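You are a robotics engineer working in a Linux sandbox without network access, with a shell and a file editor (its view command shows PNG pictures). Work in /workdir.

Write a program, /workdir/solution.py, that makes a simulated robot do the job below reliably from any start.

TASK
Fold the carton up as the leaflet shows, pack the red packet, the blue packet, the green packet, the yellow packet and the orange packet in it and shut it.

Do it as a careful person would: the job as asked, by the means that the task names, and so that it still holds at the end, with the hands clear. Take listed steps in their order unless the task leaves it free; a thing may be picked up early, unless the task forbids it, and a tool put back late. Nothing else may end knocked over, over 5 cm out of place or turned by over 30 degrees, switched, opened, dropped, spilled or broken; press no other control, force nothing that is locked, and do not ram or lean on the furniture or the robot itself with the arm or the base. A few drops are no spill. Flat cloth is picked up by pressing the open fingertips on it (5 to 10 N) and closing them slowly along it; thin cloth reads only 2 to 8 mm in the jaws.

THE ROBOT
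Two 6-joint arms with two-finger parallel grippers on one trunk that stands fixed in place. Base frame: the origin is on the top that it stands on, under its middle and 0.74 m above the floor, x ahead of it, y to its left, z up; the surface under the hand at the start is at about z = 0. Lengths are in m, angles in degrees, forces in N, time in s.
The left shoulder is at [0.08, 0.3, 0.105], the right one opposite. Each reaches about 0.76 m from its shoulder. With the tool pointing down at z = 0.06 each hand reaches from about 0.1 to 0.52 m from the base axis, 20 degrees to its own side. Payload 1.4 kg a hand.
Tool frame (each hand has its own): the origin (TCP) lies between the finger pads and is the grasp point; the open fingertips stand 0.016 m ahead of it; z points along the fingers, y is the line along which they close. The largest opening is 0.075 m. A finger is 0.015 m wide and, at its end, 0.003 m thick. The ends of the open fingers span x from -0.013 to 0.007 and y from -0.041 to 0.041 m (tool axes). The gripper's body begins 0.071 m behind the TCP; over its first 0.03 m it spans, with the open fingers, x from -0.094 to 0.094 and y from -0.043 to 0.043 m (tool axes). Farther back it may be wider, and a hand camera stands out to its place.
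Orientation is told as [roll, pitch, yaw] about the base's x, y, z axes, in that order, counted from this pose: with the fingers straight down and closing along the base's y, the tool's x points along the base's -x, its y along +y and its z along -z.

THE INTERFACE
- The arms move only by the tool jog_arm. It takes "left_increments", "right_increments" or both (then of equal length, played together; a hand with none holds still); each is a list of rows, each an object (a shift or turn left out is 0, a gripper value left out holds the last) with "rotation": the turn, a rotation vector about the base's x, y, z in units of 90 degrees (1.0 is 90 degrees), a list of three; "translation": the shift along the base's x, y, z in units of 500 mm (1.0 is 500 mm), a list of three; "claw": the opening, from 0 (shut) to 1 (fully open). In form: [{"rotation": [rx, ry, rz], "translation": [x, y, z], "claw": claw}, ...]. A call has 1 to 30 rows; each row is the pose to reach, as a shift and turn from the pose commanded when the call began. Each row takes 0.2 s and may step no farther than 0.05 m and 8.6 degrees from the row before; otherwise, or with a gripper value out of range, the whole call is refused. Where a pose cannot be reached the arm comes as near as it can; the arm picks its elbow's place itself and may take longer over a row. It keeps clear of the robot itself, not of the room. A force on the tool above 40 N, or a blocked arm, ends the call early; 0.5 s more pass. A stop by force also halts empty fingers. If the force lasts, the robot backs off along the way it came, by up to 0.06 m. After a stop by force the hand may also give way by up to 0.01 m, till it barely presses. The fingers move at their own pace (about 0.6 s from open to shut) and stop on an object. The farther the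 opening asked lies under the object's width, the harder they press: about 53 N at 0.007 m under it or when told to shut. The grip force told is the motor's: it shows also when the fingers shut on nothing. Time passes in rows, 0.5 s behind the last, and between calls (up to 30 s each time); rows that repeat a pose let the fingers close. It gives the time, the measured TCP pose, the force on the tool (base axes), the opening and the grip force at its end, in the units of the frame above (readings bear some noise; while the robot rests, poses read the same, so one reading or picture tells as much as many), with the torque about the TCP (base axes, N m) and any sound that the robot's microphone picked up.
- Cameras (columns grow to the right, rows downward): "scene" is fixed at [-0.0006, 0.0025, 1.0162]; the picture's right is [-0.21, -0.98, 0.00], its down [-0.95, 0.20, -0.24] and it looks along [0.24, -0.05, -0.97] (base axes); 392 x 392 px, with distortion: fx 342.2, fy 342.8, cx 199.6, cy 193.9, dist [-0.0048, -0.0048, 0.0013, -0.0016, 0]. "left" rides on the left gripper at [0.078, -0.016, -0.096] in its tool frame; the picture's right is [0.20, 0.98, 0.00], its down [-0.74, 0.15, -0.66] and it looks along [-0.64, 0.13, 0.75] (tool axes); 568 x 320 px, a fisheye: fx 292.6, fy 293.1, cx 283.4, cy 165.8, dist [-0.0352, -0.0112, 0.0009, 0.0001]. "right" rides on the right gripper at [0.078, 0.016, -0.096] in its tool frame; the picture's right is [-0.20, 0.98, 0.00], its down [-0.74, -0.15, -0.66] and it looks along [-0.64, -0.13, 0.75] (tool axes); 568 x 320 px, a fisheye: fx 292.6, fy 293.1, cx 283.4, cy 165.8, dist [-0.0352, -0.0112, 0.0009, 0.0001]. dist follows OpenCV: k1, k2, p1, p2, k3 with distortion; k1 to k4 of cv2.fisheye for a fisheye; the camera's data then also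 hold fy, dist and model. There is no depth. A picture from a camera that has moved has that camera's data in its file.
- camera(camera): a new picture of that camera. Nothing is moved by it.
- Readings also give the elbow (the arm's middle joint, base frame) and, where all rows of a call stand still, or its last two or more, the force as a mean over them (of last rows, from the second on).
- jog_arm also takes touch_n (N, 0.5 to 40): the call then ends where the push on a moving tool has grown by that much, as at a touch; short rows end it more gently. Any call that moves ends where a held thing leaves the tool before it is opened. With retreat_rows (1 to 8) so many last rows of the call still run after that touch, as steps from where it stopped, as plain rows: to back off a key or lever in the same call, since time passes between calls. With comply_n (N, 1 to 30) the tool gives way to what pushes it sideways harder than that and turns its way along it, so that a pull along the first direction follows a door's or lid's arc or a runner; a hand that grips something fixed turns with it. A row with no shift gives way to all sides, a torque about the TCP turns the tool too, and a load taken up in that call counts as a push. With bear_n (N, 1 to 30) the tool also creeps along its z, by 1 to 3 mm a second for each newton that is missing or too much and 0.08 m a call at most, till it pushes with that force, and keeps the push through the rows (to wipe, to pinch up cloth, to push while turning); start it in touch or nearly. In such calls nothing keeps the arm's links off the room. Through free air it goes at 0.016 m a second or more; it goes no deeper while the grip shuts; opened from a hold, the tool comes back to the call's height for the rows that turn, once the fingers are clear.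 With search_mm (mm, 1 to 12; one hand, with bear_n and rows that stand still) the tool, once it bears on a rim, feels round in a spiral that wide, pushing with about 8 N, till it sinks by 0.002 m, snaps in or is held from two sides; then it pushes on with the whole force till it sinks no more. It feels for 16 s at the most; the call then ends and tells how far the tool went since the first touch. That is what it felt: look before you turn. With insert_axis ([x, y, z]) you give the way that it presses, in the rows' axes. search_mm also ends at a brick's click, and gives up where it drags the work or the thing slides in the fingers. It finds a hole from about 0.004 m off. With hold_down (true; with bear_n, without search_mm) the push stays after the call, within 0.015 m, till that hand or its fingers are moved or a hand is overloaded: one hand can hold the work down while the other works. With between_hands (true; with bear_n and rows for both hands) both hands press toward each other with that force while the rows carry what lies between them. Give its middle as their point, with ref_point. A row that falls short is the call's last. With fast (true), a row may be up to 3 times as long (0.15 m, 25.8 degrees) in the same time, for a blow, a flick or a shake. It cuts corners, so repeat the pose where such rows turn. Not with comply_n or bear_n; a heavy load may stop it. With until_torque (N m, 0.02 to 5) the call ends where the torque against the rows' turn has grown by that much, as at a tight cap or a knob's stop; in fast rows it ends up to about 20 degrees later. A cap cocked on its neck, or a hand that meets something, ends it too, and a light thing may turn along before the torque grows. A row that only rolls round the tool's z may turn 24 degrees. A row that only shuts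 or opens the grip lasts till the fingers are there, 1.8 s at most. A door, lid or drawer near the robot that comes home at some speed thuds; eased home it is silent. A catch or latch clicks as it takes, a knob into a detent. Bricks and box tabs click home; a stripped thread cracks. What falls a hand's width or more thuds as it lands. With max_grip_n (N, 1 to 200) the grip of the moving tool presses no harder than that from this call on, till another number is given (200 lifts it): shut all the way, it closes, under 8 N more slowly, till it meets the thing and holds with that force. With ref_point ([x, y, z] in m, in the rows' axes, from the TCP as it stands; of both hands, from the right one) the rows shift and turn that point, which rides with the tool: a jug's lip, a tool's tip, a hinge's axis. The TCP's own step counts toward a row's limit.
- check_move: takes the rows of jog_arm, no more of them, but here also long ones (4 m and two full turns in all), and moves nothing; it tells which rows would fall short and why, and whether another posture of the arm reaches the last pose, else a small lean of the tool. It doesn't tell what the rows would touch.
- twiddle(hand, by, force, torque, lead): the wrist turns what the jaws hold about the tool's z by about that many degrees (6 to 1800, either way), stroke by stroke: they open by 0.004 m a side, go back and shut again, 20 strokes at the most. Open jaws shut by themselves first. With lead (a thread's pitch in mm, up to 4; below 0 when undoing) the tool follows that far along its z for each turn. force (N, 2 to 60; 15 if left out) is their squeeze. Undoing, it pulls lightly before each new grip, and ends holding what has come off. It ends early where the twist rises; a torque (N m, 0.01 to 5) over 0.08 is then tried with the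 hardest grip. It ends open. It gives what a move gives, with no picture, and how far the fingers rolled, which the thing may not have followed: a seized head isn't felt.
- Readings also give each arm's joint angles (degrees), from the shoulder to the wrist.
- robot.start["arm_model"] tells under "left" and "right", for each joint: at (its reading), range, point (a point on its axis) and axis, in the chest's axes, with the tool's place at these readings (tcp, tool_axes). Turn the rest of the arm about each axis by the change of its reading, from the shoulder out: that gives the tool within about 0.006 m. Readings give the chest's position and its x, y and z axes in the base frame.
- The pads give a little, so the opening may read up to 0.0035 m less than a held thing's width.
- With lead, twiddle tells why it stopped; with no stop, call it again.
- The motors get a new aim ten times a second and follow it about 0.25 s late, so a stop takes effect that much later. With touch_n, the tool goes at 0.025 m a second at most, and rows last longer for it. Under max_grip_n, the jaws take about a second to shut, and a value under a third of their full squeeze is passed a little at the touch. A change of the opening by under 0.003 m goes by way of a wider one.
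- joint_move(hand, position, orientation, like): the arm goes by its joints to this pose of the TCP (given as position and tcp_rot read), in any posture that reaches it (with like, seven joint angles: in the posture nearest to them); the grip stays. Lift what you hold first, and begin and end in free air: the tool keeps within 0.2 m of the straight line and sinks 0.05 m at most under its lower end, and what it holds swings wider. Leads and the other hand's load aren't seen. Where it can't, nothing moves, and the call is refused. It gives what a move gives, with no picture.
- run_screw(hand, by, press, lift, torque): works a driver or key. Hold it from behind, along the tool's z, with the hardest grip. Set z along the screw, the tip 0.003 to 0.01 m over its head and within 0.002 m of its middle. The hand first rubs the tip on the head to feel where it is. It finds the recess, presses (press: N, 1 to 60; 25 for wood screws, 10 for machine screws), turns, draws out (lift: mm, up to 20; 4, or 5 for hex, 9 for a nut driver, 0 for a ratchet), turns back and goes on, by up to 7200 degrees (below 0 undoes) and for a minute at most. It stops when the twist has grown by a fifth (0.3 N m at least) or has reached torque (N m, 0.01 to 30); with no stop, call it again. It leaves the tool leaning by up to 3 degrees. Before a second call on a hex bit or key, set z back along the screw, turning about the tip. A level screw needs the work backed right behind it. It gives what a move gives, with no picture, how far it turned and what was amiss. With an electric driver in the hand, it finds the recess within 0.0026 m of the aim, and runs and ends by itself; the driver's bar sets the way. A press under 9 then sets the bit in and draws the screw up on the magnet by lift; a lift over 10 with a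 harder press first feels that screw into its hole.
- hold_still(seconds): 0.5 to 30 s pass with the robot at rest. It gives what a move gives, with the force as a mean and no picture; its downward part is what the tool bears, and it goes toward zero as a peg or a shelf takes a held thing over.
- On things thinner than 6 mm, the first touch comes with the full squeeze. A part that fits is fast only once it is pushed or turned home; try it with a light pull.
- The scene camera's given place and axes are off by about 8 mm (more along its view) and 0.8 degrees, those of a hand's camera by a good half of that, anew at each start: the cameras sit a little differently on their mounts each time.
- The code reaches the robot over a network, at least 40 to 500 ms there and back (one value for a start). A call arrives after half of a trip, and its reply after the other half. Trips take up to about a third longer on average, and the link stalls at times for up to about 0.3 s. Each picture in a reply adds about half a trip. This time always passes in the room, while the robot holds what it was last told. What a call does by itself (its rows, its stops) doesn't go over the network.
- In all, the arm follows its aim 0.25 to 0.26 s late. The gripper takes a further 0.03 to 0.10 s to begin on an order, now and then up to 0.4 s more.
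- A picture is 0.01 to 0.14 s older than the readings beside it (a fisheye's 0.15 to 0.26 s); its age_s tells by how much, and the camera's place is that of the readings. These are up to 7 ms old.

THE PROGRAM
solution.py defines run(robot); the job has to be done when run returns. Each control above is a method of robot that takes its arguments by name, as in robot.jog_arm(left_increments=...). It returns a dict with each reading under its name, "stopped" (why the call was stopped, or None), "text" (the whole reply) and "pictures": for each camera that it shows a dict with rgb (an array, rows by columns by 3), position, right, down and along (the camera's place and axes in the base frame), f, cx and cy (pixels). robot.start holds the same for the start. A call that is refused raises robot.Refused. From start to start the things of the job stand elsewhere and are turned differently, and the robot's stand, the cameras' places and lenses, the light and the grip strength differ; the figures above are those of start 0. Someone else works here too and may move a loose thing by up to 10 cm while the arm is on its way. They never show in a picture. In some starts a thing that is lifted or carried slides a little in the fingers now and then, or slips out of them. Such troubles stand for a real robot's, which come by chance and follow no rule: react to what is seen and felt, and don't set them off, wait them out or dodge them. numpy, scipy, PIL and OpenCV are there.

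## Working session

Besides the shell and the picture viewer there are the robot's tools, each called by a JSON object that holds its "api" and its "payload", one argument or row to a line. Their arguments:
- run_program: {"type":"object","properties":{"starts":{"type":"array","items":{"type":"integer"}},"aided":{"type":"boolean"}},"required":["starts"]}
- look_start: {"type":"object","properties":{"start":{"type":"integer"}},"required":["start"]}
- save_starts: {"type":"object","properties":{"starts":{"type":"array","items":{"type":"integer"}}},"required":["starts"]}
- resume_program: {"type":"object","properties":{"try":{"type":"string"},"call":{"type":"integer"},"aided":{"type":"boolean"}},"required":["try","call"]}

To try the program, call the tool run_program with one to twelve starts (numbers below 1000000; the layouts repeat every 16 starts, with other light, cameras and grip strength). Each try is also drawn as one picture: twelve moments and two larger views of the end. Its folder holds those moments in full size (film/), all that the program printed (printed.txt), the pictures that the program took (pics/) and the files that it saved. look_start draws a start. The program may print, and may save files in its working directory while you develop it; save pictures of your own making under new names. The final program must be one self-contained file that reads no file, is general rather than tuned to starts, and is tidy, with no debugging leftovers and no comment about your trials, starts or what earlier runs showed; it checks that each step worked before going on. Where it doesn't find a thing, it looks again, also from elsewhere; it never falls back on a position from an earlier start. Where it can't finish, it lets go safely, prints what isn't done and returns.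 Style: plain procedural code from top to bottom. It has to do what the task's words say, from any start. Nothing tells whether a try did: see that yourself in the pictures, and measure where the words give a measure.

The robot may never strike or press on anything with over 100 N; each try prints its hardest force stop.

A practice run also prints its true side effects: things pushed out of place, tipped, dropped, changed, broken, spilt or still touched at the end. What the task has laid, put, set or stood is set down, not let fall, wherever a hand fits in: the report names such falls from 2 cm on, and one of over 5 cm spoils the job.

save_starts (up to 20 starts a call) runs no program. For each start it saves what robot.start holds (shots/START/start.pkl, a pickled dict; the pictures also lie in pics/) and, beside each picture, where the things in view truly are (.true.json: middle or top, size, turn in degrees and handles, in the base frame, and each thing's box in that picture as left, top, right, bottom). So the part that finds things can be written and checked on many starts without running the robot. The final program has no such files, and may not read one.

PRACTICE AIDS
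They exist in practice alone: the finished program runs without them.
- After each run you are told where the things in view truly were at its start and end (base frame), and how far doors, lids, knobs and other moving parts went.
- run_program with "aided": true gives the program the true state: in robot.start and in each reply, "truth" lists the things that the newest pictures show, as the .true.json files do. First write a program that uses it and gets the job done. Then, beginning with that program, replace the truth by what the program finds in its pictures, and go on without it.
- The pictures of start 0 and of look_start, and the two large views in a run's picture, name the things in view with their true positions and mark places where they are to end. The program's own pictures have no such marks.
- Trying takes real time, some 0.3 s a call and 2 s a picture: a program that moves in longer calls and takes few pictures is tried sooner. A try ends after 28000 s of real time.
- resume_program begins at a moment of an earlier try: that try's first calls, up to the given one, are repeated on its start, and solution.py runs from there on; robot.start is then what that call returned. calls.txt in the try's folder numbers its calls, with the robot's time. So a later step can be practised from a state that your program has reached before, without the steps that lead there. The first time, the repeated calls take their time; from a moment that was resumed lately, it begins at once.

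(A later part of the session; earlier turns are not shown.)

```bash
cd /workdir && cat src/see.py
```

```text
# ---------------------------------------------------------------- the carton's cut (mm; x toward the lid, z inward)
def band(start, end, width, tapered=None):
    return [(start, -width), (start, width), (end, tapered or width), (end, -(tapered or width))]


# Each panel with its parent and its corners; the first two corners lie on its crease.
PANELS = {'base': (None, band(-66.5, 66.6, 96.5)),
          'front': ('base', band(-66.5, -111.5, 96.5)),
          'top': ('front', band(-111.5, -118.3, 93.1)),
          'inner': ('top', band(-118.3, -161.4, 93.1, 90.5)),
          'back': ('base', band(66.6, 111.6, 96.5)),
          'lid': ('back', band(111.6, 234.6, 91.9)),
          'flap': ('lid', band(234.6, 272.6, 87.8, 75.4))}
for name, parent, corners in (
        ('side', 'base', [(-63.2, 96.5), (63.2, 96.5), (63.2, 141.6), (-63.2, 141.6)]),
        ('front ear', '{} side', [(-63.2, 99.9), (-63.2, 139.7), (-101.3, 139.7), (-121.7, 129.6), (-121.7, 99.9)]),
        ('back ear', '{} side', [(63.2, 99.9), (63.2, 139.7), (96.7, 139.7), (116.3, 129.6), (116.3, 99.9)]),
        ('wing', 'lid', [(228.9, 91.9), (117, 91.9), (120.4, 101), (131.1, 113), (146.9, 123), (159.6, 129.1),
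                         (214.7, 129.1)])):
    PANELS.update({f'{hand} {name}': (parent.format(hand), np.array(corners) * (1, SIDE[hand])) for hand in HANDS})
CREASES = list(PANELS)[1:]
SLOTS = [((-59.8, 37), (-59.8, 70)), ((-59.8, -37), (-59.8, -70))]


def hinged(point, axis, degrees):
    """The turn about a line through a point given in mm."""
    R, p = turn(np.radians(degrees) * np.array(axis)), np.array(point) / 1000
    return frame(R, p - R @ p)


def placed(x, y, yaw):
    return frame(rz(np.radians(yaw)), (x, y, 0))


def borders(name):
    """The starts, ends and outward normals of a panel's borders."""
    starts = np.c_[PANELS[name][1], np.zeros(len(PANELS[name][1]))]
    ends = np.roll(starts, -1, 0)
    out = np.cross(ends - starts, (0, 0, 1))
    return starts, ends, out / np.linalg.norm(out, axis=1)[:, None] * np.sign(out[0] @ (starts[0] - starts.mean(0)))


BORDERS = {name: borders(name) for name in PANELS}


def panel_frames(box, angles):
    frames = {'base': box}
    for name, angle in zip(CREASES, angles):
        starts, _, out = BORDERS[name]
        frames[name] = frames[PANELS[name][0]] @ hinged(starts[0] + (0, 0, 1.5), (-out[0, 1], out[0, 0], 0), angle)
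    return frames


def pieces(start, end, length=6.0):
    """A line given in mm as short pieces in m."""
    marks = np.linspace(start, end, max(2, round(np.linalg.norm(np.subtract(end, start)) / length) + 1)) / 1000
    return np.stack([marks[:-1], marks[1:]], 1)


def hidden(points, eye, frames):
    """Which of the points lie behind a panel."""
    behind = np.zeros(len(points), bool)
    for name, (starts, _, out) in BORDERS.items():
        normals = np.vstack([out, (0, 0, 1), (0, 0, -1)])
        levels = np.r_[(out * starts).sum(1) - 0.3, 2.6, -0.4] / 1000
        near, far = (apply(inverse(frames[name]), p) @ normals.T - levels for p in (points, eye))
        share = near / (near - far + 1e-12)
        behind |= np.where(near > far, share, 0).max(1, initial=0) < np.where(near > far, 1, share).min(1, initial=1)
    return behind


def carton_lines(box, angles, eye):
    """For each panel, in its own frame, the pieces of edges and creases that show from this place."""
    frames, lines = panel_frames(box, angles), {}
    bends = dict(zip(CREASES, np.radians(angles)))
    for name, (starts, ends, out) in BORDERS.items():
        seen_from = apply(inverse(frames[name]), eye) * 1000
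        if name == 'base':
            found = [pieces((*a, 3), (*b, 3)) for a, b in SLOTS]
        else:
            corner = (0, 0, 1.5) - out[0] * 1.5 * np.tan(np.clip(bends[name], 0, 2) / 2)
            found = [pieces(starts[0] + shift, ends[0] + shift) for shift in ((0, 0, 1.5) + corner, (0, 0, 0))
                     if bends[name] > 0.3]
            for a, b, normal in zip(starts[1:], ends[1:], out[1:]):
                up = (0, 0, 1.5 + np.sign(seen_from[2]) * (0.5 if normal @ (seen_from - a) > 0 else 1.5))
                if not any(parent == name and BORDERS[child][2][0] @ normal < -0.999 for child, (parent, _) in PANELS.items()):
                    found.append(pieces(a + up, b + up))
        lines[name] = np.vstack(found + [np.zeros((0, 2, 3))])
    shows = ~hidden(np.vstack([apply(frames[name], line.mean(1)) for name, line in lines.items()]), eye, frames)
    parts = np.split(shows, np.cumsum([len(line) for line in lines.values()]))
    return {name: line[part] for (name, line), part in zip(lines.items(), parts)}


# ---------------------------------------------------------------- fitting lines to a picture
def edge_peaks(image, free, ends, reach, polarity):
    """Across each piece, the places and weights of the most marked steps and thin lines."""
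    way = ends[:, 1] - ends[:, 0]
    across = way[:, ::-1] * (-1, 1) / (np.linalg.norm(way, axis=1)[:, None] + 1e-9)
    offsets = np.arange(-reach - 5, reach + 5.1, 0.5)
    grid = ends.mean(1)[:, None] + across[:, None] * offsets[:, None]
    profile = np.mean([sample(image, grid + way[:, None] * k) for k in np.linspace(-0.5, 0.5, 5)], 0)
    step, line = (gaussian_filter1d(profile, width, axis=1, order=order) for width, order in ((2.0, 1), (2.8, 2)))
    step -= gaussian_filter1d(profile, 8, axis=1, order=1)
    energy = np.maximum(polarity * step[..., 0], 0) if polarity else np.sqrt((step ** 2 + (3.6 * line) ** 2).sum(2))
    clear = sample(free, grid) > 0.99
    floor = np.clip(3.5 * np.median(energy[clear]), 0.005, 0.014) if clear.any() else 1
    tops = (energy >= np.roll(energy, 1, 1)) & (energy > np.roll(energy, -1, 1)) & clear & (np.abs(offsets) <= reach)
    best = np.argsort(-energy * tops, 1)[:, :8]
    strength = np.take_along_axis(energy * tops, best, 1) ** 2
    rival = np.take_along_axis(maximum_filter1d(energy * tops, 13, 1), best, 1) ** 2
    return across, offsets[best], strength / (rival + floor ** 2), clear[:, len(offsets) // 2]


def fit_lines(views, model, mean, root, polarity=0):
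    """The state near its mean whose lines lie best on the pictures' edges, with its spread and the pieces' hits.

    model(view, state) gives the visible pieces' names and a function that tells, for nearby states, their ends in the camera's frame.
    The columns of root are the ways in which the state may differ from its mean.
    """
    best = np.zeros(root.shape[1])
    unit, luck = np.eye(len(best)), np.random.default_rng(0)
    for scatter, tries in ((1.0, 60), (0.3, 20), (0.05, 1)):
        state, parts = mean + root @ best, []
        for view in views:
            names, lines = model(view, state)
            ends = project(view, lines(state))
            shifts = np.stack([project(view, lines(state + 0.001 * column)).mean(1) for column in root.T], 2)
            shifts = (shifts - ends.mean(1)[..., None]) / 0.001
            reach = int(np.clip(2.5 * scatter * np.percentile(np.linalg.norm(shifts, axis=(1, 2)), 97), 6, 70))
            across, places, weights, clear = edge_peaks(view['shades'], view['free'], ends, reach, polarity)
            parts.append([part[clear] for part in (names, ends, (shifts * across[..., None]).sum(1), places, weights)])
        names, ends, J, places, weights = map(np.concatenate, zip(*parts))
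        worth = np.clip(np.linalg.norm(ends[:, 1] - ends[:, 0], axis=1) / 5, 0.2, 1.3)
        places = places + (J @ best)[:, None]
        guesses = best + scatter * luck.normal(size=(tries, len(best))) * np.linspace(0, 1.4, tries)[:, None]
        for loose in (0.3, 0.25, 0.2, 0.15, 0.1, 0.07, 0.05, 0.03, 0.02, 0, 0, 0):
            variance = 1.2 ** 2 + (J * J).sum(1) * loose ** 2 * scatter
            near = weights * np.exp(-0.5 * (places - (guesses @ J.T)[..., None]) ** 2 / variance[:, None])
            total = near.sum(2)
            pull = worth * total / (total + 0.25) / (5 * variance)
            sureness = (J.T * pull[:, None]) @ J + unit
            aims = (near * places).sum(2) / (total + 1e-12)
            guesses = np.linalg.solve(sureness, ((pull * aims) @ J)[..., None])[..., 0]
        hits = near.max(2) * worth
        k = np.argmax(hits.sum(1) - 0.7 * (guesses ** 2).sum(1))
        best = guesses[k]
    return dict(mean=mean + root @ best, spread=root @ np.linalg.solve(sureness[k], root.T), hits=hits[k], worth=worth,
                score=hits[k].sum() - 0.35 * worth.sum() - 0.7 * best @ best, names=names, ends=[part[1] for part in parts])


# ---------------------------------------------------------------- what is known of the arms and the carton
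# One state, in mm and degrees: each arm's errors (six joint zeros, six joint scales, its foot's place, its tool's length),
# each camera's mount, the joints' play in the newest picture, the carton's place and the angles of its creases.
ARM = {'left': np.arange(0, 16), 'right': np.arange(16, 32)}
MOUNT = {'left': np.arange(32, 38), 'right': np.arange(38, 44)}
PLAY = {'left': np.arange(44, 50), 'right': np.arange(50, 56)}
PLACE, BENDS = np.arange(56, 59), np.arange(59, 59 + len(CREASES))
ARM_MEAN = [0, 0, -0.3, 0.6, 0, 0, -1.25, -0.55, -0.2, -0.6, -0.6, -0.7, 2, 0, -1.7, -6]
ARM_SPREAD = [0.7, 0.4, 0.6, 1.8, 1.5, 2.6, 0.3, 0.25, 0.25, 0.35, 0.4, 0.3, 8, 3.5, 1.5, 2]
PLAY_SPREAD = [0.12, 0.15, 0.1, 0.2, 0.2, 0.35]
CAMERA_PLACE = {'left': (78.2, -16.27, -96.15), 'right': (78.2, 16.27, -96.15)}
CAMERA_TURN = {'left': (-34.35, -27.95, 74.67), 'right': (-29.5, -36.25, 96.8)}
FINGER_OUTLINE = np.array([(-24.6, 0, -10), (-3.9, 0, 16), (7.96, 0, 16), (7.96, 2.7, 16), (7.96, 7.55, -10.8), (7.96, 15.57, -30)])
FINGER_SECTIONS = [(16, -4, 2.7), (-10, -24.6, 7.4), (-33, -50, 17), (-50, -94, 24), (-72, -94, 24)]
known = {}


def forget():
    known['mean'] = np.r_[ARM_MEAN * 2, np.zeros(27 + len(CREASES))]
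    known['spread'] = np.diag(np.r_[ARM_SPREAD * 2, [4, 4, 5, 0.5, 0.5, 0.7] * 2, PLAY_SPREAD * 2, [100] * 3, [0.05] * len(CREASES)] ** 2)


def suppose(index, values, spreads):
    """Put new beliefs in place of the old ones."""
    known['spread'][index, :] = known['spread'][:, index] = 0
    known['spread'][index, index] = np.square(spreads)
    known['mean'][index] = values


def mount(hand, error=np.zeros(6)):
    return frame(turn(np.radians(error[3:])) @ turn(np.radians(CAMERA_TURN[hand])), (CAMERA_PLACE[hand] + error[:3]) / 1000)


def truly(hand, q, errors):
    """Where the tool truly is at these joint readings."""
    T = forward(hand, q + np.radians(errors[:6] + errors[6:12] * (q - np.radians([-45 * SIDE[hand], 0, 20, 65, 0, 0]))))
    T[:3, 3] += (errors[12:15] + errors[15] * (T[:3, 2] + (0, 0, 1))) / 1000
    return T


def joints_to(hand, T):
    """The joint readings at which the tool truly is at this frame."""
    aim = T
    for _ in range(3):
        aim = aim @ inverse(truly(hand, joints_for(hand, aim), known['mean'][ARM[hand]])) @ T
    return joints_for(hand, aim)


def tool_seen(view, hand, state):
    return truly(hand, view['joints'][hand] + np.radians(state[PLAY[hand]]), state[ARM[hand]])


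def eye_frame(view, state):
    return tool_seen(view, view['hand'], state) @ mount(view['hand'], state[MOUNT[view['hand']]])


def box_frame(state):
    return placed(*state[PLACE] / (1000, 1000, 1))


def prepare(hand, picture, joints, widths):
    """A picture with what is needed to read it."""
    logs = np.log(picture['rgb'].astype(np.float32) + 10)
    shades = logs @ np.array([[0.25, 0.5, 0.25], [-0.9, 0.6, 0.3]], np.float32).T
    joints = {**joints, hand: joints_for(hand, camera_frame(picture) @ inverse(mount(hand)))}
    view = dict(picture, hand=hand, joints=joints, widths=widths, shades=shades)
    return dict(view, free=unmasked(view))


def unmasked(view):
    """Where in the picture neither a finger nor the lens's rim hides the room."""
    free = (cv2.blur(view['rgb'].max(2), (5, 5)) > 14).astype(np.uint8)
    to_eye = inverse(eye_frame(view, known['mean']))
    for hand in HANDS:
        T, half = to_eye @ tool_seen(view, hand, known['mean']), view['widths'][hand] * 500
        for side in (1, -1):
            rings = [[(x, side * (half + y), z) for x in (back, 8) for y in (0, thick * (1 if x > 0 else 0.6))]
                     for z, back, thick in FINGER_SECTIONS]
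            for a, b in zip(rings, rings[1:]):
                corners = apply(T, np.array(a + b) / 1000)
                if (corners[:, 2] > 0.01).all():
                    cv2.fillConvexPoly(free, cv2.convexHull(project(view, corners).round().astype(np.int32)), 0)
    return cv2.erode(free, np.ones((7, 7), np.uint8), borderValue=0).astype(np.float32)


def fit_mount(view):
    """Learn from the outline of the open fingers how the camera sits on the hand."""
    hand = view['hand']
    outline = FINGER_OUTLINE + (0, OPENING * 500, 0)
    lines = np.vstack([pieces(a, b, 2.5) for way in (outline, outline[::-1] * (1, -1, 1)) for a, b in zip(way, way[1:])])
    red = view['rgb'][..., [0, 0]].astype(np.float32) / 400
    ends = lambda state: apply(inverse(mount(hand, state[MOUNT[hand]])), lines)
    return fit_lines([dict(view, shades=red, free=np.ones(red.shape[:2], np.float32))],
                     lambda *_: (np.full(len(lines), 'finger'), ends), known['mean'], np.linalg.cholesky(known['spread']), -1)


def fit_carton(views):
    return fit_lines(views, carton_model, known['mean'], np.linalg.cholesky(known['spread']))


def likeliest_angle(views, state, index, least):
    """The angle of one crease that fits best, whatever was expected of it."""
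    column = np.eye(len(state))[index]
    fits = [fit_lines(views, carton_model, np.where(column, angle, state), 9 * column[:, None]) for angle in range(least, 111, 20)]
    return max(fits, key=lambda fit: fit['score'])['mean'][index]


def ground(view, height, cell):
    """A grid of points over the table and their pixels."""
    x, y = np.meshgrid(np.arange(-0.1, 0.62, cell), np.arange(-0.7, 0.7, cell))
    points = np.stack([x, y, np.full(x.shape, height)], -1)
    return points, project(view, apply(inverse(eye_frame(view, known['mean'])), points))


def blank_places(view, count=4, cell=0.004):
    """The likeliest places of the flat blank: where its outline parts lighter card from darker table."""
    points, pixels = ground(view, 0.003, cell)
    free = sample(view['free'], pixels)
    red, _, blue = np.moveaxis(sample(cv2.blur(view['rgb'], (3, 3)), pixels).astype(np.float32), -1, 0)
    free = cv2.erode(free * (red > 1.25 * blue), np.ones((3, 3), np.uint8))
    light = sample(cv2.blur(view['shades'], (3, 3)), pixels) @ np.float32([1, 2])
    light = cv2.GaussianBlur(light * free, (0, 0), 1.5) / (cv2.GaussianBlur(free, (0, 0), 1.5) + 1e-6)
    slope = np.array(np.gradient(light)[::-1]) * free
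    slope = [cv2.GaussianBlur(part / (np.hypot(*slope) + 0.03), (0, 0), 1.5) for part in slope]
    yaws, size, scores = np.arange(-72, 73, 3), round(0.3 / cell), []
    for yaw in yaws:
        shape = np.zeros((2 * size + 1,) * 2, np.float32)
        for starts, _, _ in BORDERS.values():
            cv2.fillConvexPoly(shape, (apply(placed(0, 0, yaw), starts)[:, :2] / 1000 / cell + size).round().astype(np.int32), 1)
        scores.append(sum(cv2.filter2D(part, -1, rim, borderType=cv2.BORDER_CONSTANT)
                          for part, rim in zip(slope, np.gradient(shape)[::-1])))
    scores = np.array(scores) * (np.hypot(points[..., 0] - 0.2, points[..., 1]) < 0.28)
    tops = np.argsort(-scores * (scores == maximum_filter(scores, (5, 9, 9))), None)[:count]
    return [(*points[row, column, :2] * 1000, yaws[k]) for k, row, column in zip(*np.unravel_index(tops, scores.shape))]


def believe(fit):
    known.update(mean=fit['mean'].copy(), spread=(fit['spread'] + fit['spread'].T) / 2)
    for hand in HANDS:
        suppose(PLAY[hand], 0, PLAY_SPREAD)


def carton_model(view, guess):
    lines = carton_lines(box_frame(guess), guess[BENDS], eye_frame(view, guess)[:3, 3])

    def ends(state):
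        frames = panel_frames(inverse(eye_frame(view, state)) @ box_frame(state), state[BENDS])
        return np.vstack([apply(frames[name], line) for name, line in lines.items()])

    return np.array([name for name, line in lines.items() for _ in line]), ends
```

```bash
cd /workdir && cat src/mot.py src/look.py
```

```text
# ---------------------------------------------------------------- moving the soft arms
STIFFNESS = np.array([80.0, 80, 80, 10, 10, 10])
TIP = np.array([0.0015, 0.0, 0.016])
OPENING = 0.075
arms = {hand: {'lead': 1.0} for hand in HANDS}
world = {}


class Trouble(Exception):
    """A step has gone wrong and may be tried again."""


class Unfinished(Exception):
    """The job cannot be finished."""


def take_reply(reply):
    world['reply'] = reply
    world['clicks'] += reply.get('text', '').count('click')
    for hand in HANDS:
        arms[hand].update(read=joints_for(hand, tool_read(reply, hand)), width=reply[hand + '_gripper_width'])
    return reply


def tool(hand):
    """Where the tool truly is, by the readings and the calibration."""
    return truly(hand, arms[hand]['read'], known['mean'][ARM[hand]])


def tip(hand):
    return apply(tool(hand), TIP)


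def jacobian(hand, q):
    T, points, axes = chain(hand, q)
    return np.hstack([np.cross(axes, apply(T, TIP) - points), axes]).T


def friction(q):
    """How far each joint trails its aim while it moves."""
    return np.radians([0.45, 0.55 + 0.11 * abs(5.4 + 8.1 * np.sin(q[1])), 1.07, 1.12, 1.0, 0.85])


def blend(A, B, share):
    R = turn(share * turn_vector(B[:3, :3] @ A[:3, :3].T)) @ A[:3, :3]
    return frame(R, apply(A, TIP) * (1 - share) + apply(B, TIP) * share - R @ TIP)


def apart(A, B):
    return np.linalg.norm(A[:3, 3] - B[:3, 3]), np.degrees(np.linalg.norm(turn_vector(A[:3, :3] @ B[:3, :3].T)))


def take_over(hand):
    """Make the arm's aim known again by sending it to where it stands."""
    arm = arms[hand]
    T = forward(hand, np.clip(arm['read'], Q_LOW + 0.02, Q_HIGH - 0.02))
    angles = Rotation.from_matrix(T[:3, :3] @ DOWN).as_euler('xyz', degrees=True)
    try:
        take_reply(world['robot'].joint_move(hand=hand, position=T[:3, 3].tolist(), orientation=angles.tolist()))
    except world['robot'].Refused:
        pass
    arm['sent'] = joints_for(hand, T)


def send(tracks, tries=3, **options):
    """Play rows of (joint aims, claw) for one or both hands."""
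    rows = {hand: [] for hand in tracks}
    last = {hand: arms[hand]['sent'] for hand in tracks}
    for step in zip(*tracks.values()):
        step = {hand: (np.clip(q, Q_LOW + 0.01, Q_HIGH - 0.01), claw) for hand, (q, claw) in zip(tracks, step)}
        gaps = np.array([apart(forward(hand, last[hand]), forward(hand, step[hand][0])) for hand in tracks])
        parts = int((gaps / (0.045, 8.0)).max()) + 1
        for hand, (q, claw) in step.items():
            rows[hand] += [(last[hand] + (q - last[hand]) * (i + 1) / parts, claw) for i in range(parts)]
            last[hand] = q
    count = max(map(len, rows.values()))
    for first in range(0, count, 30):
        arguments = {}
        for hand in tracks:
            start = forward(hand, arms[hand]['sent'])
            arguments[hand + '_increments'] = []
            for q, claw in rows[hand][first:first + 30]:
                T = forward(hand, q)
                arguments[hand + '_increments'].append({
                    'translation': ((T - start)[:3, 3] / 0.5).tolist(),
                    'rotation': (turn_vector(T[:3, :3] @ start[:3, :3].T) / (np.pi / 2)).tolist(),
                    'claw': float(np.clip(claw, 0, 1))})
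                arms[hand]['sent'] = q
        try:
            reply = take_reply(world['robot'].jog_arm(**arguments, **options))
        except world['robot'].Refused as refusal:
            reply = dict(stopped=str(refusal), text='')
        short = re.search(r'out of reach.*?row (\d+)', reply['text']) or re.search(r'row (\d+).*left the tool', reply['text'])
        if reply['stopped'] or short:
            idle = {hand: [(arms[hand]['sent'], arms[hand]['claw'])] * count for hand in HANDS}
            for hand in HANDS:
                take_over(hand)
            if short and tries:
                done = min(first + int(short[1]), count - 1)
                return send({hand: rows.get(hand, idle[hand])[done:] for hand in HANDS}, tries - 1, **options)
            for hand in HANDS:
                arms[hand].update(way=np.zeros(6), aim=tool(hand), force=np.zeros(6))
            raise Trouble(reply['stopped'] or 'a pose was out of reach')


def pose(T=None, claw=None, force=None, pace=0.02, rows=1, finger=0, lead=None, torque=(0, 0, 0)):
    """One stop on a hand's way: tool frame, claw, the force it bears on with (at finger mm along its y), and the way per row."""
    if force is not None:
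        force = np.r_[force, np.cross(T[:3, 1] * finger / 1000, force) if finger else torque]
    return dict(aim=T, claw=claw, force=force, pace=pace, rows=rows, lead=1.0 if lead is None and T is not None else lead)


def move(tight=None, grip=None, **ways):
    """Lead the hands through their stops; the k-th stops of both hands are reached together."""
    tracks = {hand: [] for hand in ways}
    ways = {hand: way if isinstance(way, list) else [way] for hand, way in ways.items()}
    for k in range(max(map(len, ways.values()))):
        stops, count = {}, 1
        for hand, way in ways.items():
            stop = dict(way[k] if k < len(way) else pose())
            if stop['force'] is None and stop['aim'] is not None:
                stop['force'] = np.zeros(6)
            stops[hand] = stop = {key: arms[hand][key] if value is None else value for key, value in stop.items()}
            far, turned = apart(arms[hand]['aim'], stop['aim'])
            count = max(count, stop['rows'], int(max(far / stop['pace'], turned / 7.0)) + 1)
        for hand, stop in stops.items():
            arm = arms[hand]
            before = joints_to(hand, arm['aim'])
            for share in np.arange(1, count + 1) / count:
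                q = joints_to(hand, blend(arm['aim'], stop['aim'], share))
                if (q < Q_LOW - 0.03).any() or (q > Q_HIGH + 0.03).any():
                    raise Trouble(f'the {hand} arm does not reach {np.degrees(q).round()}')
                force = arm['force'] * (1 - share) + np.asarray(stop['force']) * share
                arm['way'] = np.clip(arm['way'] + (q - before) / np.radians(0.15), -1, 1)
                lead = arm['way'] * friction(q) * (arm['lead'] * (1 - share) + stop['lead'] * share) + np.radians([0, -0.14, -0.15, 0, 0, 0])
                aim = q + lead + jacobian(hand, q).T @ force / STIFFNESS
                tracks[hand].append((aim, arm['claw'] + (stop['claw'] - arm['claw']) * share))
                before = q
            arm.update(aim=stop['aim'], claw=stop['claw'], lead=stop['lead'], force=np.asarray(stop['force'], float))
    for track in tracks.values():
        track.append(track[-1])
    send(tracks, **({'max_grip_n': grip} if grip else {}))
    if tight:
        settle(list(ways), tight)


def settle(hands, tolerance):
    """Take out what friction has left between the free hands and their aims."""
    for _ in range(3):
        tracks = {}
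        for hand in hands:
            arm = arms[hand]
            if not arm['force'].any() and astray(hand) > tolerance:
                q = joints_to(hand, arm['aim'])
                miss = np.clip(q - arm['read'], -0.03, 0.03)
                counts = np.abs(miss) * np.linalg.norm(jacobian(hand, q)[:3], axis=0) > 0.4 * tolerance
                onward = np.sign(miss) * (arm['sent'] - arm['read']) > 0.4 * friction(q)
                aim = np.where(onward, arm['sent'] + miss, q + np.sign(miss) * friction(q) * 0.9)
                arm['way'] = np.where(counts, np.sign(miss), arm['way'])
                tracks[hand] = [(np.where(counts, aim, arm['sent']), arm['claw'])]
        if not tracks:
            return
        send(tracks)


def astray(hand):
    """How far the fingertip is from its aim."""
    return np.linalg.norm(tip(hand) - apply(arms[hand]['aim'], TIP))


def other(hand):
    return 'left' if hand == 'right' else 'right'


def cos_sin(degrees):
    return np.cos(np.radians(degrees)), np.sin(np.radians(degrees))


def spot(site, hand, x, y, z, lean=0, pitch=-10, yaw=0, finger=0):
    """A tool frame from its fingertip in mm; y, lean and finger count toward the hand's own side."""
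    s = SIDE[hand]
    for eased in range(0, 30, 2):
        R = site[:3, :3] @ rz(np.radians(s * yaw)) @ rx(np.radians(-s * lean)) @ ry(np.radians(pitch - eased)) @ DOWN
        T = frame(R, apply(site, np.array([x, s * y, z]) / 1000) - R @ (TIP + [0, s * finger / 1000, 0]))
        if joints_for(hand, T)[3] < np.radians(80):
            break
    return T


def toward(site, hand, x, y, z):
    return site[:3, :3] @ (x, SIDE[hand] * y, z)


def above(T, height=0.065, claw=None):
    return pose(frame(p=(0, 0, max(0, height - apply(T, TIP)[2]))) @ T, claw, pace=0.035)


def raised(hand, height=0.065):
    return [pose(force=(0, 0, 0), rows=2)] * bool(arms[hand]['force'].any()) + [above(arms[hand]['aim'], height)]


def rest(seconds):
    take_reply(world['robot'].hold_still(seconds=seconds))


def parked(hand):
    return pose(spot(np.eye(4), hand, 260, 285, 160, -18, -22, -75), pace=0.04)


def begin(robot):
    forget()
    world.update(robot=robot, clicks=0, locked=[])
    take_reply(robot.hold_still(seconds=0.5))
    for hand, arm in arms.items():
        arm.update(sent=arm['read'], aim=tool(hand), way=np.zeros(6), force=np.zeros(6), lead=1.0,
                   claw=np.clip(arm['width'] / OPENING, 0, 1))


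def let_go():
    """Take the load off both hands, open them a little and lift them clear."""
    for hand, arm in arms.items():
        try:
            claw = min(1, arm['width'] / OPENING + 0.2)
            move(grip=200, **{hand: [pose(tool(hand), lead=0, rows=2), pose(claw=claw, rows=3), above(tool(hand), 0.085)]})
        except Trouble as trouble:
            print('While letting go:', trouble)


# ---------------------------------------------------------------- looking at the carton
ROOM = np.eye(4)
# Fingertip x, y, z, lean, pitch and yaw of a hand whose camera sees the middle of the table.
OVERVIEWS = [(203, 95, 124, 0, -4, -75), (340, 130, 114, 0, 0, -100), (190, 120, 120, 5, -8, -35)]
FAR_VIEWS = [(200, 140, 155, -3, -17, -60), (310, 120, 135, 0, -22, -110), (230, 105, 130, 0, -22, -85)]
CLOSE_VIEWS = [(320, 100, 75, 25, -5, -45), (250, 50, 70, 55, -5, 0), (170, 70, 75, 25, -22, -8), (187, 96, 65, -8, -10, -13)]


def carton():
    return box_frame(known['mean'])


def bend(name):
    return known['mean'][BENDS[CREASES.index(name)]]


def expect(name, angle, spread=6.0):
    suppose([BENDS[CREASES.index(name)]], angle, spread)


def expect_at(box, spread=8.0):
    suppose(PLACE, (*box[:2, 3] * 1000, np.degrees(np.arctan2(box[1, 0], box[0, 0]))), (spread, spread, spread / 2))


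def take_view(hand):
    picture = world['robot'].camera(camera=hand)['pictures'][hand]
    return prepare(hand, picture, *({name: arms[name][key] for name in HANDS} for key in ('read', 'width')))


def share_found(fit, names=tuple(PANELS)):
    chosen = np.isin(fit['names'], names)
    return fit['hits'][chosen].sum() / (fit['worth'][chosen].sum() + 1)


def best_fit(views, index, choices, spreads):
    """The best of the fits that start from each of these beliefs."""
    fits = []
    for choice in choices:
        before = {key: value.copy() for key, value in known.items()}
        suppose(index, choice, spreads)
        fits.append(fit_carton(views))
        known.update(before)
    return max(fits, key=lambda fit: fit['score'])


def look(hands, doubts=(), touched=True):
    """Bring the beliefs in line with new pictures, trying other angles for creases in doubt. Tells whether they fit."""
    views = [take_view(hand) for hand in hands]
    loose = np.r_[PLACE, BENDS, ARM[hands[0]][12:15]]
    creeps = (np.abs(known['mean'][BENDS]) > 1) & ~np.isin(CREASES, world['locked'])
    drift = np.r_[5, 5, 2, np.where(creeps, 2, 0.3)] * (1 if touched else 0.05)
    known['spread'][loose, loose] += np.r_[drift, [0.4] * 3] ** 2
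    fit = fit_carton(views)
    if share_found(fit) < 0.42:
        around = [(x, y, 0) for x in range(-90, 91, 45) for y in range(-90, 91, 45)]
        fit = best_fit(views, PLACE, known['mean'][PLACE] + around, (18, 18, 9))
        if share_found(fit) < 0.36:
            return False
        suppose(PLACE, fit['mean'][PLACE], (4, 4, 2))
        fit = fit_carton(views)
    for name in doubts:
        index = BENDS[CREASES.index(name)]
        angle = likeliest_angle(views, fit['mean'], index, -40 if 'ear' in name else 0)
        if abs(angle - fit['mean'][index]) > 4:
            rival = best_fit(views, [index], [angle], 4)
            if rival['score'] > fit['score'] + 1:
                fit = rival
                suppose([index], fit['mean'][index], 4)
    believe(fit)
    return True


def go_look(hand, place, claw=0):
    move(**{hand: pose(spot(ROOM, hand, *place), claw, pace=0.04), other(hand): parked(other(hand))})


def inspect(hand, doubts=()):
    views = [(viewer, place) for viewer in (hand, other(hand)) for place in OVERVIEWS]
    for viewer, place in views if carton()[1, 0] > -0.7 else [('left', place) for place in FAR_VIEWS]:
        go_look(viewer, place)
        if look([viewer, other(viewer)], doubts):
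            return
    raise Unfinished('the carton is not to be seen')


def find_carton():
    """Find the flat blank, and learn from it and from the fingers how the cameras and the joints truly lie."""
    found = False
    for hand in HANDS:
        for place in OVERVIEWS:
            go_look(hand, place, 1)
            view = take_view(hand)
            believe(fit_mount(view))
            fit = fit_carton([view]) if found else None
            if not found or share_found(fit) < 0.5:
                fit = best_fit([view], PLACE, blank_places(view), (15, 15, 4))
            if share_found(fit) > 0.5:
                believe(fit)
                found = True
    if not found:
        raise Unfinished('the blank is not to be seen')


def calibrate():
    for hand in HANDS:
        for place in CLOSE_VIEWS:
            go_look(hand, place)
            look([hand], touched=False)


def attempt(what, step, check, tries=4):
    """Do a step, and again as long as its check tells that it has not worked."""
    for _ in range(tries):
        try:
            step()
        except Trouble as trouble:
            print(f'{what}: {trouble}')
            let_go()
        if check():
            return
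    raise Unfinished(what + ' did not work')


def bent(hand, least, name, *doubts):
    """Look, and tell whether this crease stands at this angle at least."""
    inspect(hand, sorted((name, *doubts), key=CREASES.index))
    return bend(name) >= least
```

```bash
cd /workdir && cat src/fold.py src/front.py
```

```text
# ---------------------------------------------------------------- the side walls and the ears
def between(A, B, share):
    R = turn(share * turn_vector(B[:3, :3] @ A[:3, :3].T)) @ A[:3, :3]
    return frame(R, A[:3, 3] * (1 - share) + B[:3, 3] * share)


def lies_at(goal, far, turned):
    return all(np.less(apart(carton(), goal), (far, turned)))


def slide_blank(goal):
    """Slide the blank by its flat lid, under a fingertip of each hand."""
    box, ways = carton(), {}
    for hand in HANDS:
        at = lambda site, z: spot(site, hand, 138, 76, z, 27, -5)
        way = apply(at(goal, 3), TIP) - apply(at(box, 3), TIP)
        force = 4.5 * way / (np.linalg.norm(way) + 0.004) + (0, 0, -5)
        ways[hand] = [pose(at(box, 75), 0, pace=0.04), pose(at(box, 16)), pose(at(box, 4), force=(0, 0, -5), rows=4),
                      pose(force=force), *(pose(at(between(box, goal, k), 4), force=force, pace=0.01) for k in (0.35, 0.7, 1.08)),
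                      pose(rows=2), pose(at(goal, 8), rows=2), pose(at(goal, 70))]
    move(**ways)
    expect_at(goal, 14)


def place_blank(far=0.025):
    """Bring the blank square between the arms, on the side of the table where its lid had room."""
    goal = world.setdefault('place', placed(0.178, np.clip(apply(carton(), (0.12, 0, 0))[1], -0.027, 0.027), 0))
    lies_well = lambda: lies_at(goal, far, 6) and abs(carton()[1, 3]) < 0.042

    def check():
        inspect('left')
        return lies_well()

    if not lies_well():
        attempt('placing the blank', lambda: slide_blank(goal), check, 6)


def hold_down(site, hand, x=0, y=36, lean=32, press=16):
    at = lambda z: spot(site, hand, x, y, z, lean)
    return [pose(at(70), 0, pace=0.04), pose(at(16)), pose(at(5), rows=4), pose(force=(0, 0, -press), rows=3, lead=0)]


def lift_side(hand, goal, press, lift):
    """Press a finger square against the side wall's edge and carry it up, so that it stays a little open."""
    box, start = carton(), bend(hand + ' side')

    def arc(angle, press, lift=0, out=0, rows=3):
        c, s = cos_sin(angle)
        T = spot(box, hand, 0, 96.5 + (45 + out) * c, 0.5 + (45 + out) * s, 5 - 0.3 * angle, 0, finger=37.5)
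        return pose(T, 1, toward(box, hand, 0, -press * c, lift - 0.7 * press * s), rows=rows)

    def backing(press):
        return pose(force=toward(box, hand, 0, 0.4 * press, -20))

    beside = arc(0, 0, out=8)['aim']
    holder = backing(0) if arms[other(hand)]['force'].any() else hold_down(box, other(hand), press=20)
    move(**{other(hand): holder, hand: [above(beside, 0.06, 1), above(beside, 0.014), arc(0, 0, -6, 6, 4), pose()]})
    move(**{other(hand): backing(press), hand: [arc(0, press, -6, rows=5), pose(),
                                               *(arc(angle, press, min(lift, angle / 5)) for angle in range(0, goal, 4))]})
    for angle in range(goal, goal + 20, 3):
        if tip(hand)[2] < 0.003 + 0.045 * cos_sin(goal - start)[1]:
            move(**{hand: arc(angle, press, lift, rows=2)})
    rest(2)
    expect(hand + ' side', max(start, 0.66 * (goal - 14)))
    move(**{other(hand): backing(0), hand: [arc(0.8 * goal, press / 2), arc(0.6 * goal, 0), arc(0.6 * goal, 0, out=14)]})


def fold_side(hand, goal=148):
    """Get under the lifted side wall and push it well past upright, since it springs back."""
    box, start = carton(), bend(hand + ' side')
    at = lambda y, z: spot(box, hand, 0, y, z, 38, -6, finger=37.5)

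    def place(angle, off=1.5):
        c, s = cos_sin(angle)
        y, z = (96.5 + 45 * c + off * s, 1.5 + 45 * s - off * c) - 8 * np.array(cos_sin(max(angle, 52)))
        return y, max(z, 5.5)

    def arc(angle):
        c, s = cos_sin(angle)
        push = np.interp(angle - start, (0, 15, 70), (1, 3.5, 5.5)) + np.interp(angle, (goal - 20, goal), (0, 5))
        return pose(at(*place(angle)), force=toward(box, hand, 0, -push * s, push * min(c, 0.6)), finger=37.5 * SIDE[hand], rows=2)

    y, z = place(start, 6)
    if not arms[other(hand)]['force'].any():
        move(**{other(hand): hold_down(box, other(hand)), hand: pose(at(y + 20, 70), 1, pace=0.04)})
    move(**{hand: [pose(at(y + 18, z + 10), 1, rows=3), pose(at(y + 14, z), rows=3), pose(at(y, z), rows=3)]})
    move(**{hand: [arc(angle) for angle in np.arange(start + 4, 100, 10)]})
    expect(hand + ' side', max(start, 45), 15)
    if astray(hand) > 0.02:
        raise Trouble('the finger stuck under the wall')
    move(**{hand: [arc(angle) for angle in np.linspace(106, goal, 5)]})
    rest(4)
    move(**{hand: [pose(at(69, 32), rows=3), pose(at(88, 65), rows=3)],
            other(hand): [pose(), pose(), *raised(other(hand))]})
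    for name, angle in (('side', 85), ('front ear', -12), ('back ear', -12)):
        expect(f'{hand} {name}', angle, 8)


def raise_side(hand):
    name = hand + ' side'

    def step():
        place_blank()
        if bend(name) < 4:
            lift_side(hand, 24, 19, 2.5)
        if bend(name) < 13:
            lift_side(hand, 42, 12, 3)
        fold_side(hand)

    attempt(f'raising the {name} wall', step, lambda: bent(hand, 80, name, hand + ' front ear', hand + ' back ear'), 6)


def fold_ear(hand, name):
    """Take an ear loosely between the fingers and twist it round its corner while the other hand holds the base down."""
    place_blank()
    box, s, end, start = carton(), SIDE[hand], 1 if 'back' in name else -1, max(bend(name), 0.6 * bend(name))

    def at(angle, z=24, askew=0):
        site = box @ hinged((end * 63.2, s * 99, 24), (0, s * 0.05, 1), -end * s * angle)
        return spot(site, hand, end * 100, 99, z, 0, -20, 180 * (end < 0) - end * askew)

    askew = max(0, 20 - start)
    move(**{other(hand): hold_down(box, other(hand), 0, 42, 30, 14),
            hand: [pose(at(start, 70, askew), 0.6, pace=0.04), pose(), pose(), pose(at(start, askew=askew))]})
    move(**{hand: [pose(at(start + askew), 0.06, rows=4)] + [pose(at(angle)) for angle in np.linspace(start + askew, 155, 10)[1:]]})
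    rest(3)
    move(**{hand: [pose(at(angle)) for angle in (135, 115, 95)] + [pose(claw=0.25, rows=2), pose(at(95, 70))],
            other(hand): [pose()] * 3 + raised(other(hand))})
    expect(name, 88)


def fold_ears():
    for hand in HANDS:
        for name in (hand + ' back ear', hand + ' front ear'):
            attempt('folding the ' + name, lambda: fold_ear(hand, name), lambda: bent(hand, 78, name))


# ---------------------------------------------------------------- the front wall
CROSSWISE = placed(0.23, -0.01, -90)
LOCKED = {'front': 89.4, 'top': 80, 'inner': 99, 'left side': 89, 'right side': 89, 'left front ear': 90, 'right front ear': 90}


def facing(box):
    """The carton's frame as the hands work on it from its front (left hand) and its back (right hand)."""
    return box @ frame(rz(np.pi / 2))


def nose_down(box, degrees):
    return box @ hinged((-66.5, 0, 1.5), (0, -1, 0), degrees)


def profile(*links):
    """y and z, seen from the side, of the end of links (length, angle) that start at a crease of the base."""
    return (66.5, 1.5) + sum(length * np.array(cos_sin(angle)) for length, angle in links)


def front_is_flat():
    return bend('front') < 17 and bend('top') + bend('inner') < 18


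def swing_box():
    """Take the left wall and slide the box round, its lid in the air; tipping it on the way bends the front wall up."""
    box, midway = carton(), placed(0.225, -0.032, -44)
    at = lambda site, z=22: spot(site, 'left', 0, 99, z, 1, -8)
    slide = lambda A, B: [pose(at(nose_down(between(A, B, k), 13))) for k in np.linspace(0, 1, 5)]
    move(left=[pose(at(box, 70), 0.5, pace=0.04), pose(at(box)), pose(claw=0, rows=3), pose(rows=2)], right=parked('right'))
    if front_is_flat():
        move(left=slide(box, midway) + [pose(at(nose_down(midway, a)), force=(0, 0, -a / 12)) for a in (25, 40, 55)])
        rest(3)
        move(left=[pose(at(nose_down(midway, a))) for a in (40, 25)])
        expect('front', 24)
        box = midway
    goal = CROSSWISE @ placed(0, 0, -2)
    move(left=slide(box, goal) + [pose(at(goal), rows=3), pose(), pose(claw=0.4, rows=3), pose(), pose(at(goal, 70))])
    expect_at(CROSSWISE)
    expect('back', 3, 4)
    expect('lid', 2, 3)


def turn_crosswise():
    lies_well = lambda: lies_at(CROSSWISE, 0.03, 10) and not front_is_flat()

    def check():
        inspect('left', ['front'])
        return lies_well()

    if not lies_well():
        attempt('turning the carton', swing_box, check)


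def on_inner(wall, over, along, off=0):
    """y and z of a point on the inner wall, which stands at the angle over to the front wall; off counts outward."""
    return profile((45, wall), (6.8, wall + min(over, 90)), (along, wall + over), (off, wall + over - 90))


def crease_top():
    """Take the inner wall between the fingers and bend it round one fingertip at the front wall's upper crease."""
    turn_crosswise()
    site, start = facing(carton()), bend('front')

    def at(wall, lean, gap, out=0, lift=0):
        c, s = cos_sin(lean)
        y, z = on_inner(wall, 0, -12, -2 - lift) + out * np.array((s, c))
        return pose(spot(site, 'left', 48, y, z, lean, -15, finger=-gap / 2), gap / 75)

    entry = lambda along: pose(spot(site, 'left', 48, *on_inner(start, 0, along, -4), 52, -15), 0.45)
    move(right=hold_down(site, 'right', -15, 48, 42, 20),
         left=[above(entry(62)['aim'], 0.08, 0.45), entry(62), entry(10), at(28, 48, 26, lift=4)])
    move(left=[at(30, 30, 24), at(22, 5, 24), at(14, -15, 24), at(8, -28, 22)])
    rest(3)
    move(left=[at(16, -5, 24), at(22, 10, 30), at(22, 10, 30, 62)], right=[pose(), pose(), *raised('right')])
    for name, angle in (('front', 26), ('top', 35), ('inner', 2)):
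        expect(name, angle)


def roll_front():
    """Push the front wall up and the inner wall over the ears, till a finger stands on each side of the two."""
    site, wall, over = facing(carton()), bend('front'), bend('top') + bend('inner')

    def behind(wall, over, along=31, off=3):
        y, z = on_inner(wall, over, along, off)
        total = wall + over
        gap = np.interp(total, (125, 170), (0, 1)) * max(0, np.interp(total, (208, 240), (96, 78)) - y)
        T = spot(site, 'left', 48, y, z, np.interp(total, (80, 130, 210), (40, 30, 3)), finger=-gap / 2)
        return pose(T, gap / 75, (0, 0, -np.interp(total, (110, 150, 190, 250), (0, 2, 7, 4))), rows=2)

    stages = [(22, 55), (35, 62), (50, 64), (64, 66), (76, 70), (84, 80), (86, 95), (87, 108), (87, 120), (87, 135), (88, 150)]
    outside = behind(wall, over, 60, 20)
    move(right=hold_down(site, 'right', -15, 48, 42, 26),
         left=[above(outside['aim'], 0.1, outside['claw']), outside, behind(wall, over, off=10)])
    move(left=[behind(*stage) for stage in stages if sum(stage) > wall + over])
    rest(1)
    for name, angle in (('front', 55), ('top', 55), ('inner', 40)):
        expect(name, angle, 12)


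def latch_front():
    """Squeeze the inner wall against the front wall, then rock the grip inward, which drives the tabs down into the base."""
    box, clicks = carton(), world['clicks']

    def at(y, z, lean, gap, down=2, twist=0, rows=3):
        return pose(spot(facing(box), 'left', 48, y, z, lean), gap / 75, (0, 0, -down), rows=rows, torque=twist * box[:3, 1])

    move(left=at(58, 20, 0, 28), right=raised('right') + [parked('right')])
    move(left=[at(60, 18, -10, 22, 2, 0.2), at(62, 19, -10, 15, 2, 0.4)])
    for gap in (6, 5, 4, 5):
        move(left=[at(63, 22, -3, 12), at(64, 24, 3, 11), at(64, 24, 3, gap, 2, -0.2)])
        move(left=[at(64, 23, 0, gap, 10, 0.3, 2), at(65, 22, -12, gap + 2.5, 16, 0.8, 5)])
        if world['clicks'] > clicks:
            world['locked'] = list(LOCKED)
            for name, angle in LOCKED.items():
                expect(name, angle, 0.5)
            break
    move(left=[at(63, 20, -4, 18, 0), at(66, 20, 0, 75, 0, rows=5), at(66, 80, 0, 75, 0)])
    expect_at(box, 10)


def close_front():
    def step():
        if bend('top') + bend('inner') < 18:
            crease_top()
            inspect('left', ['front', 'top'])
        turn_crosswise()
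        roll_front()
        latch_front()

    def check():
        inspect('left', [] if world['locked'] else ['front', 'inner'])
        return world['locked']

    attempt('locking the front wall', step, check)
```

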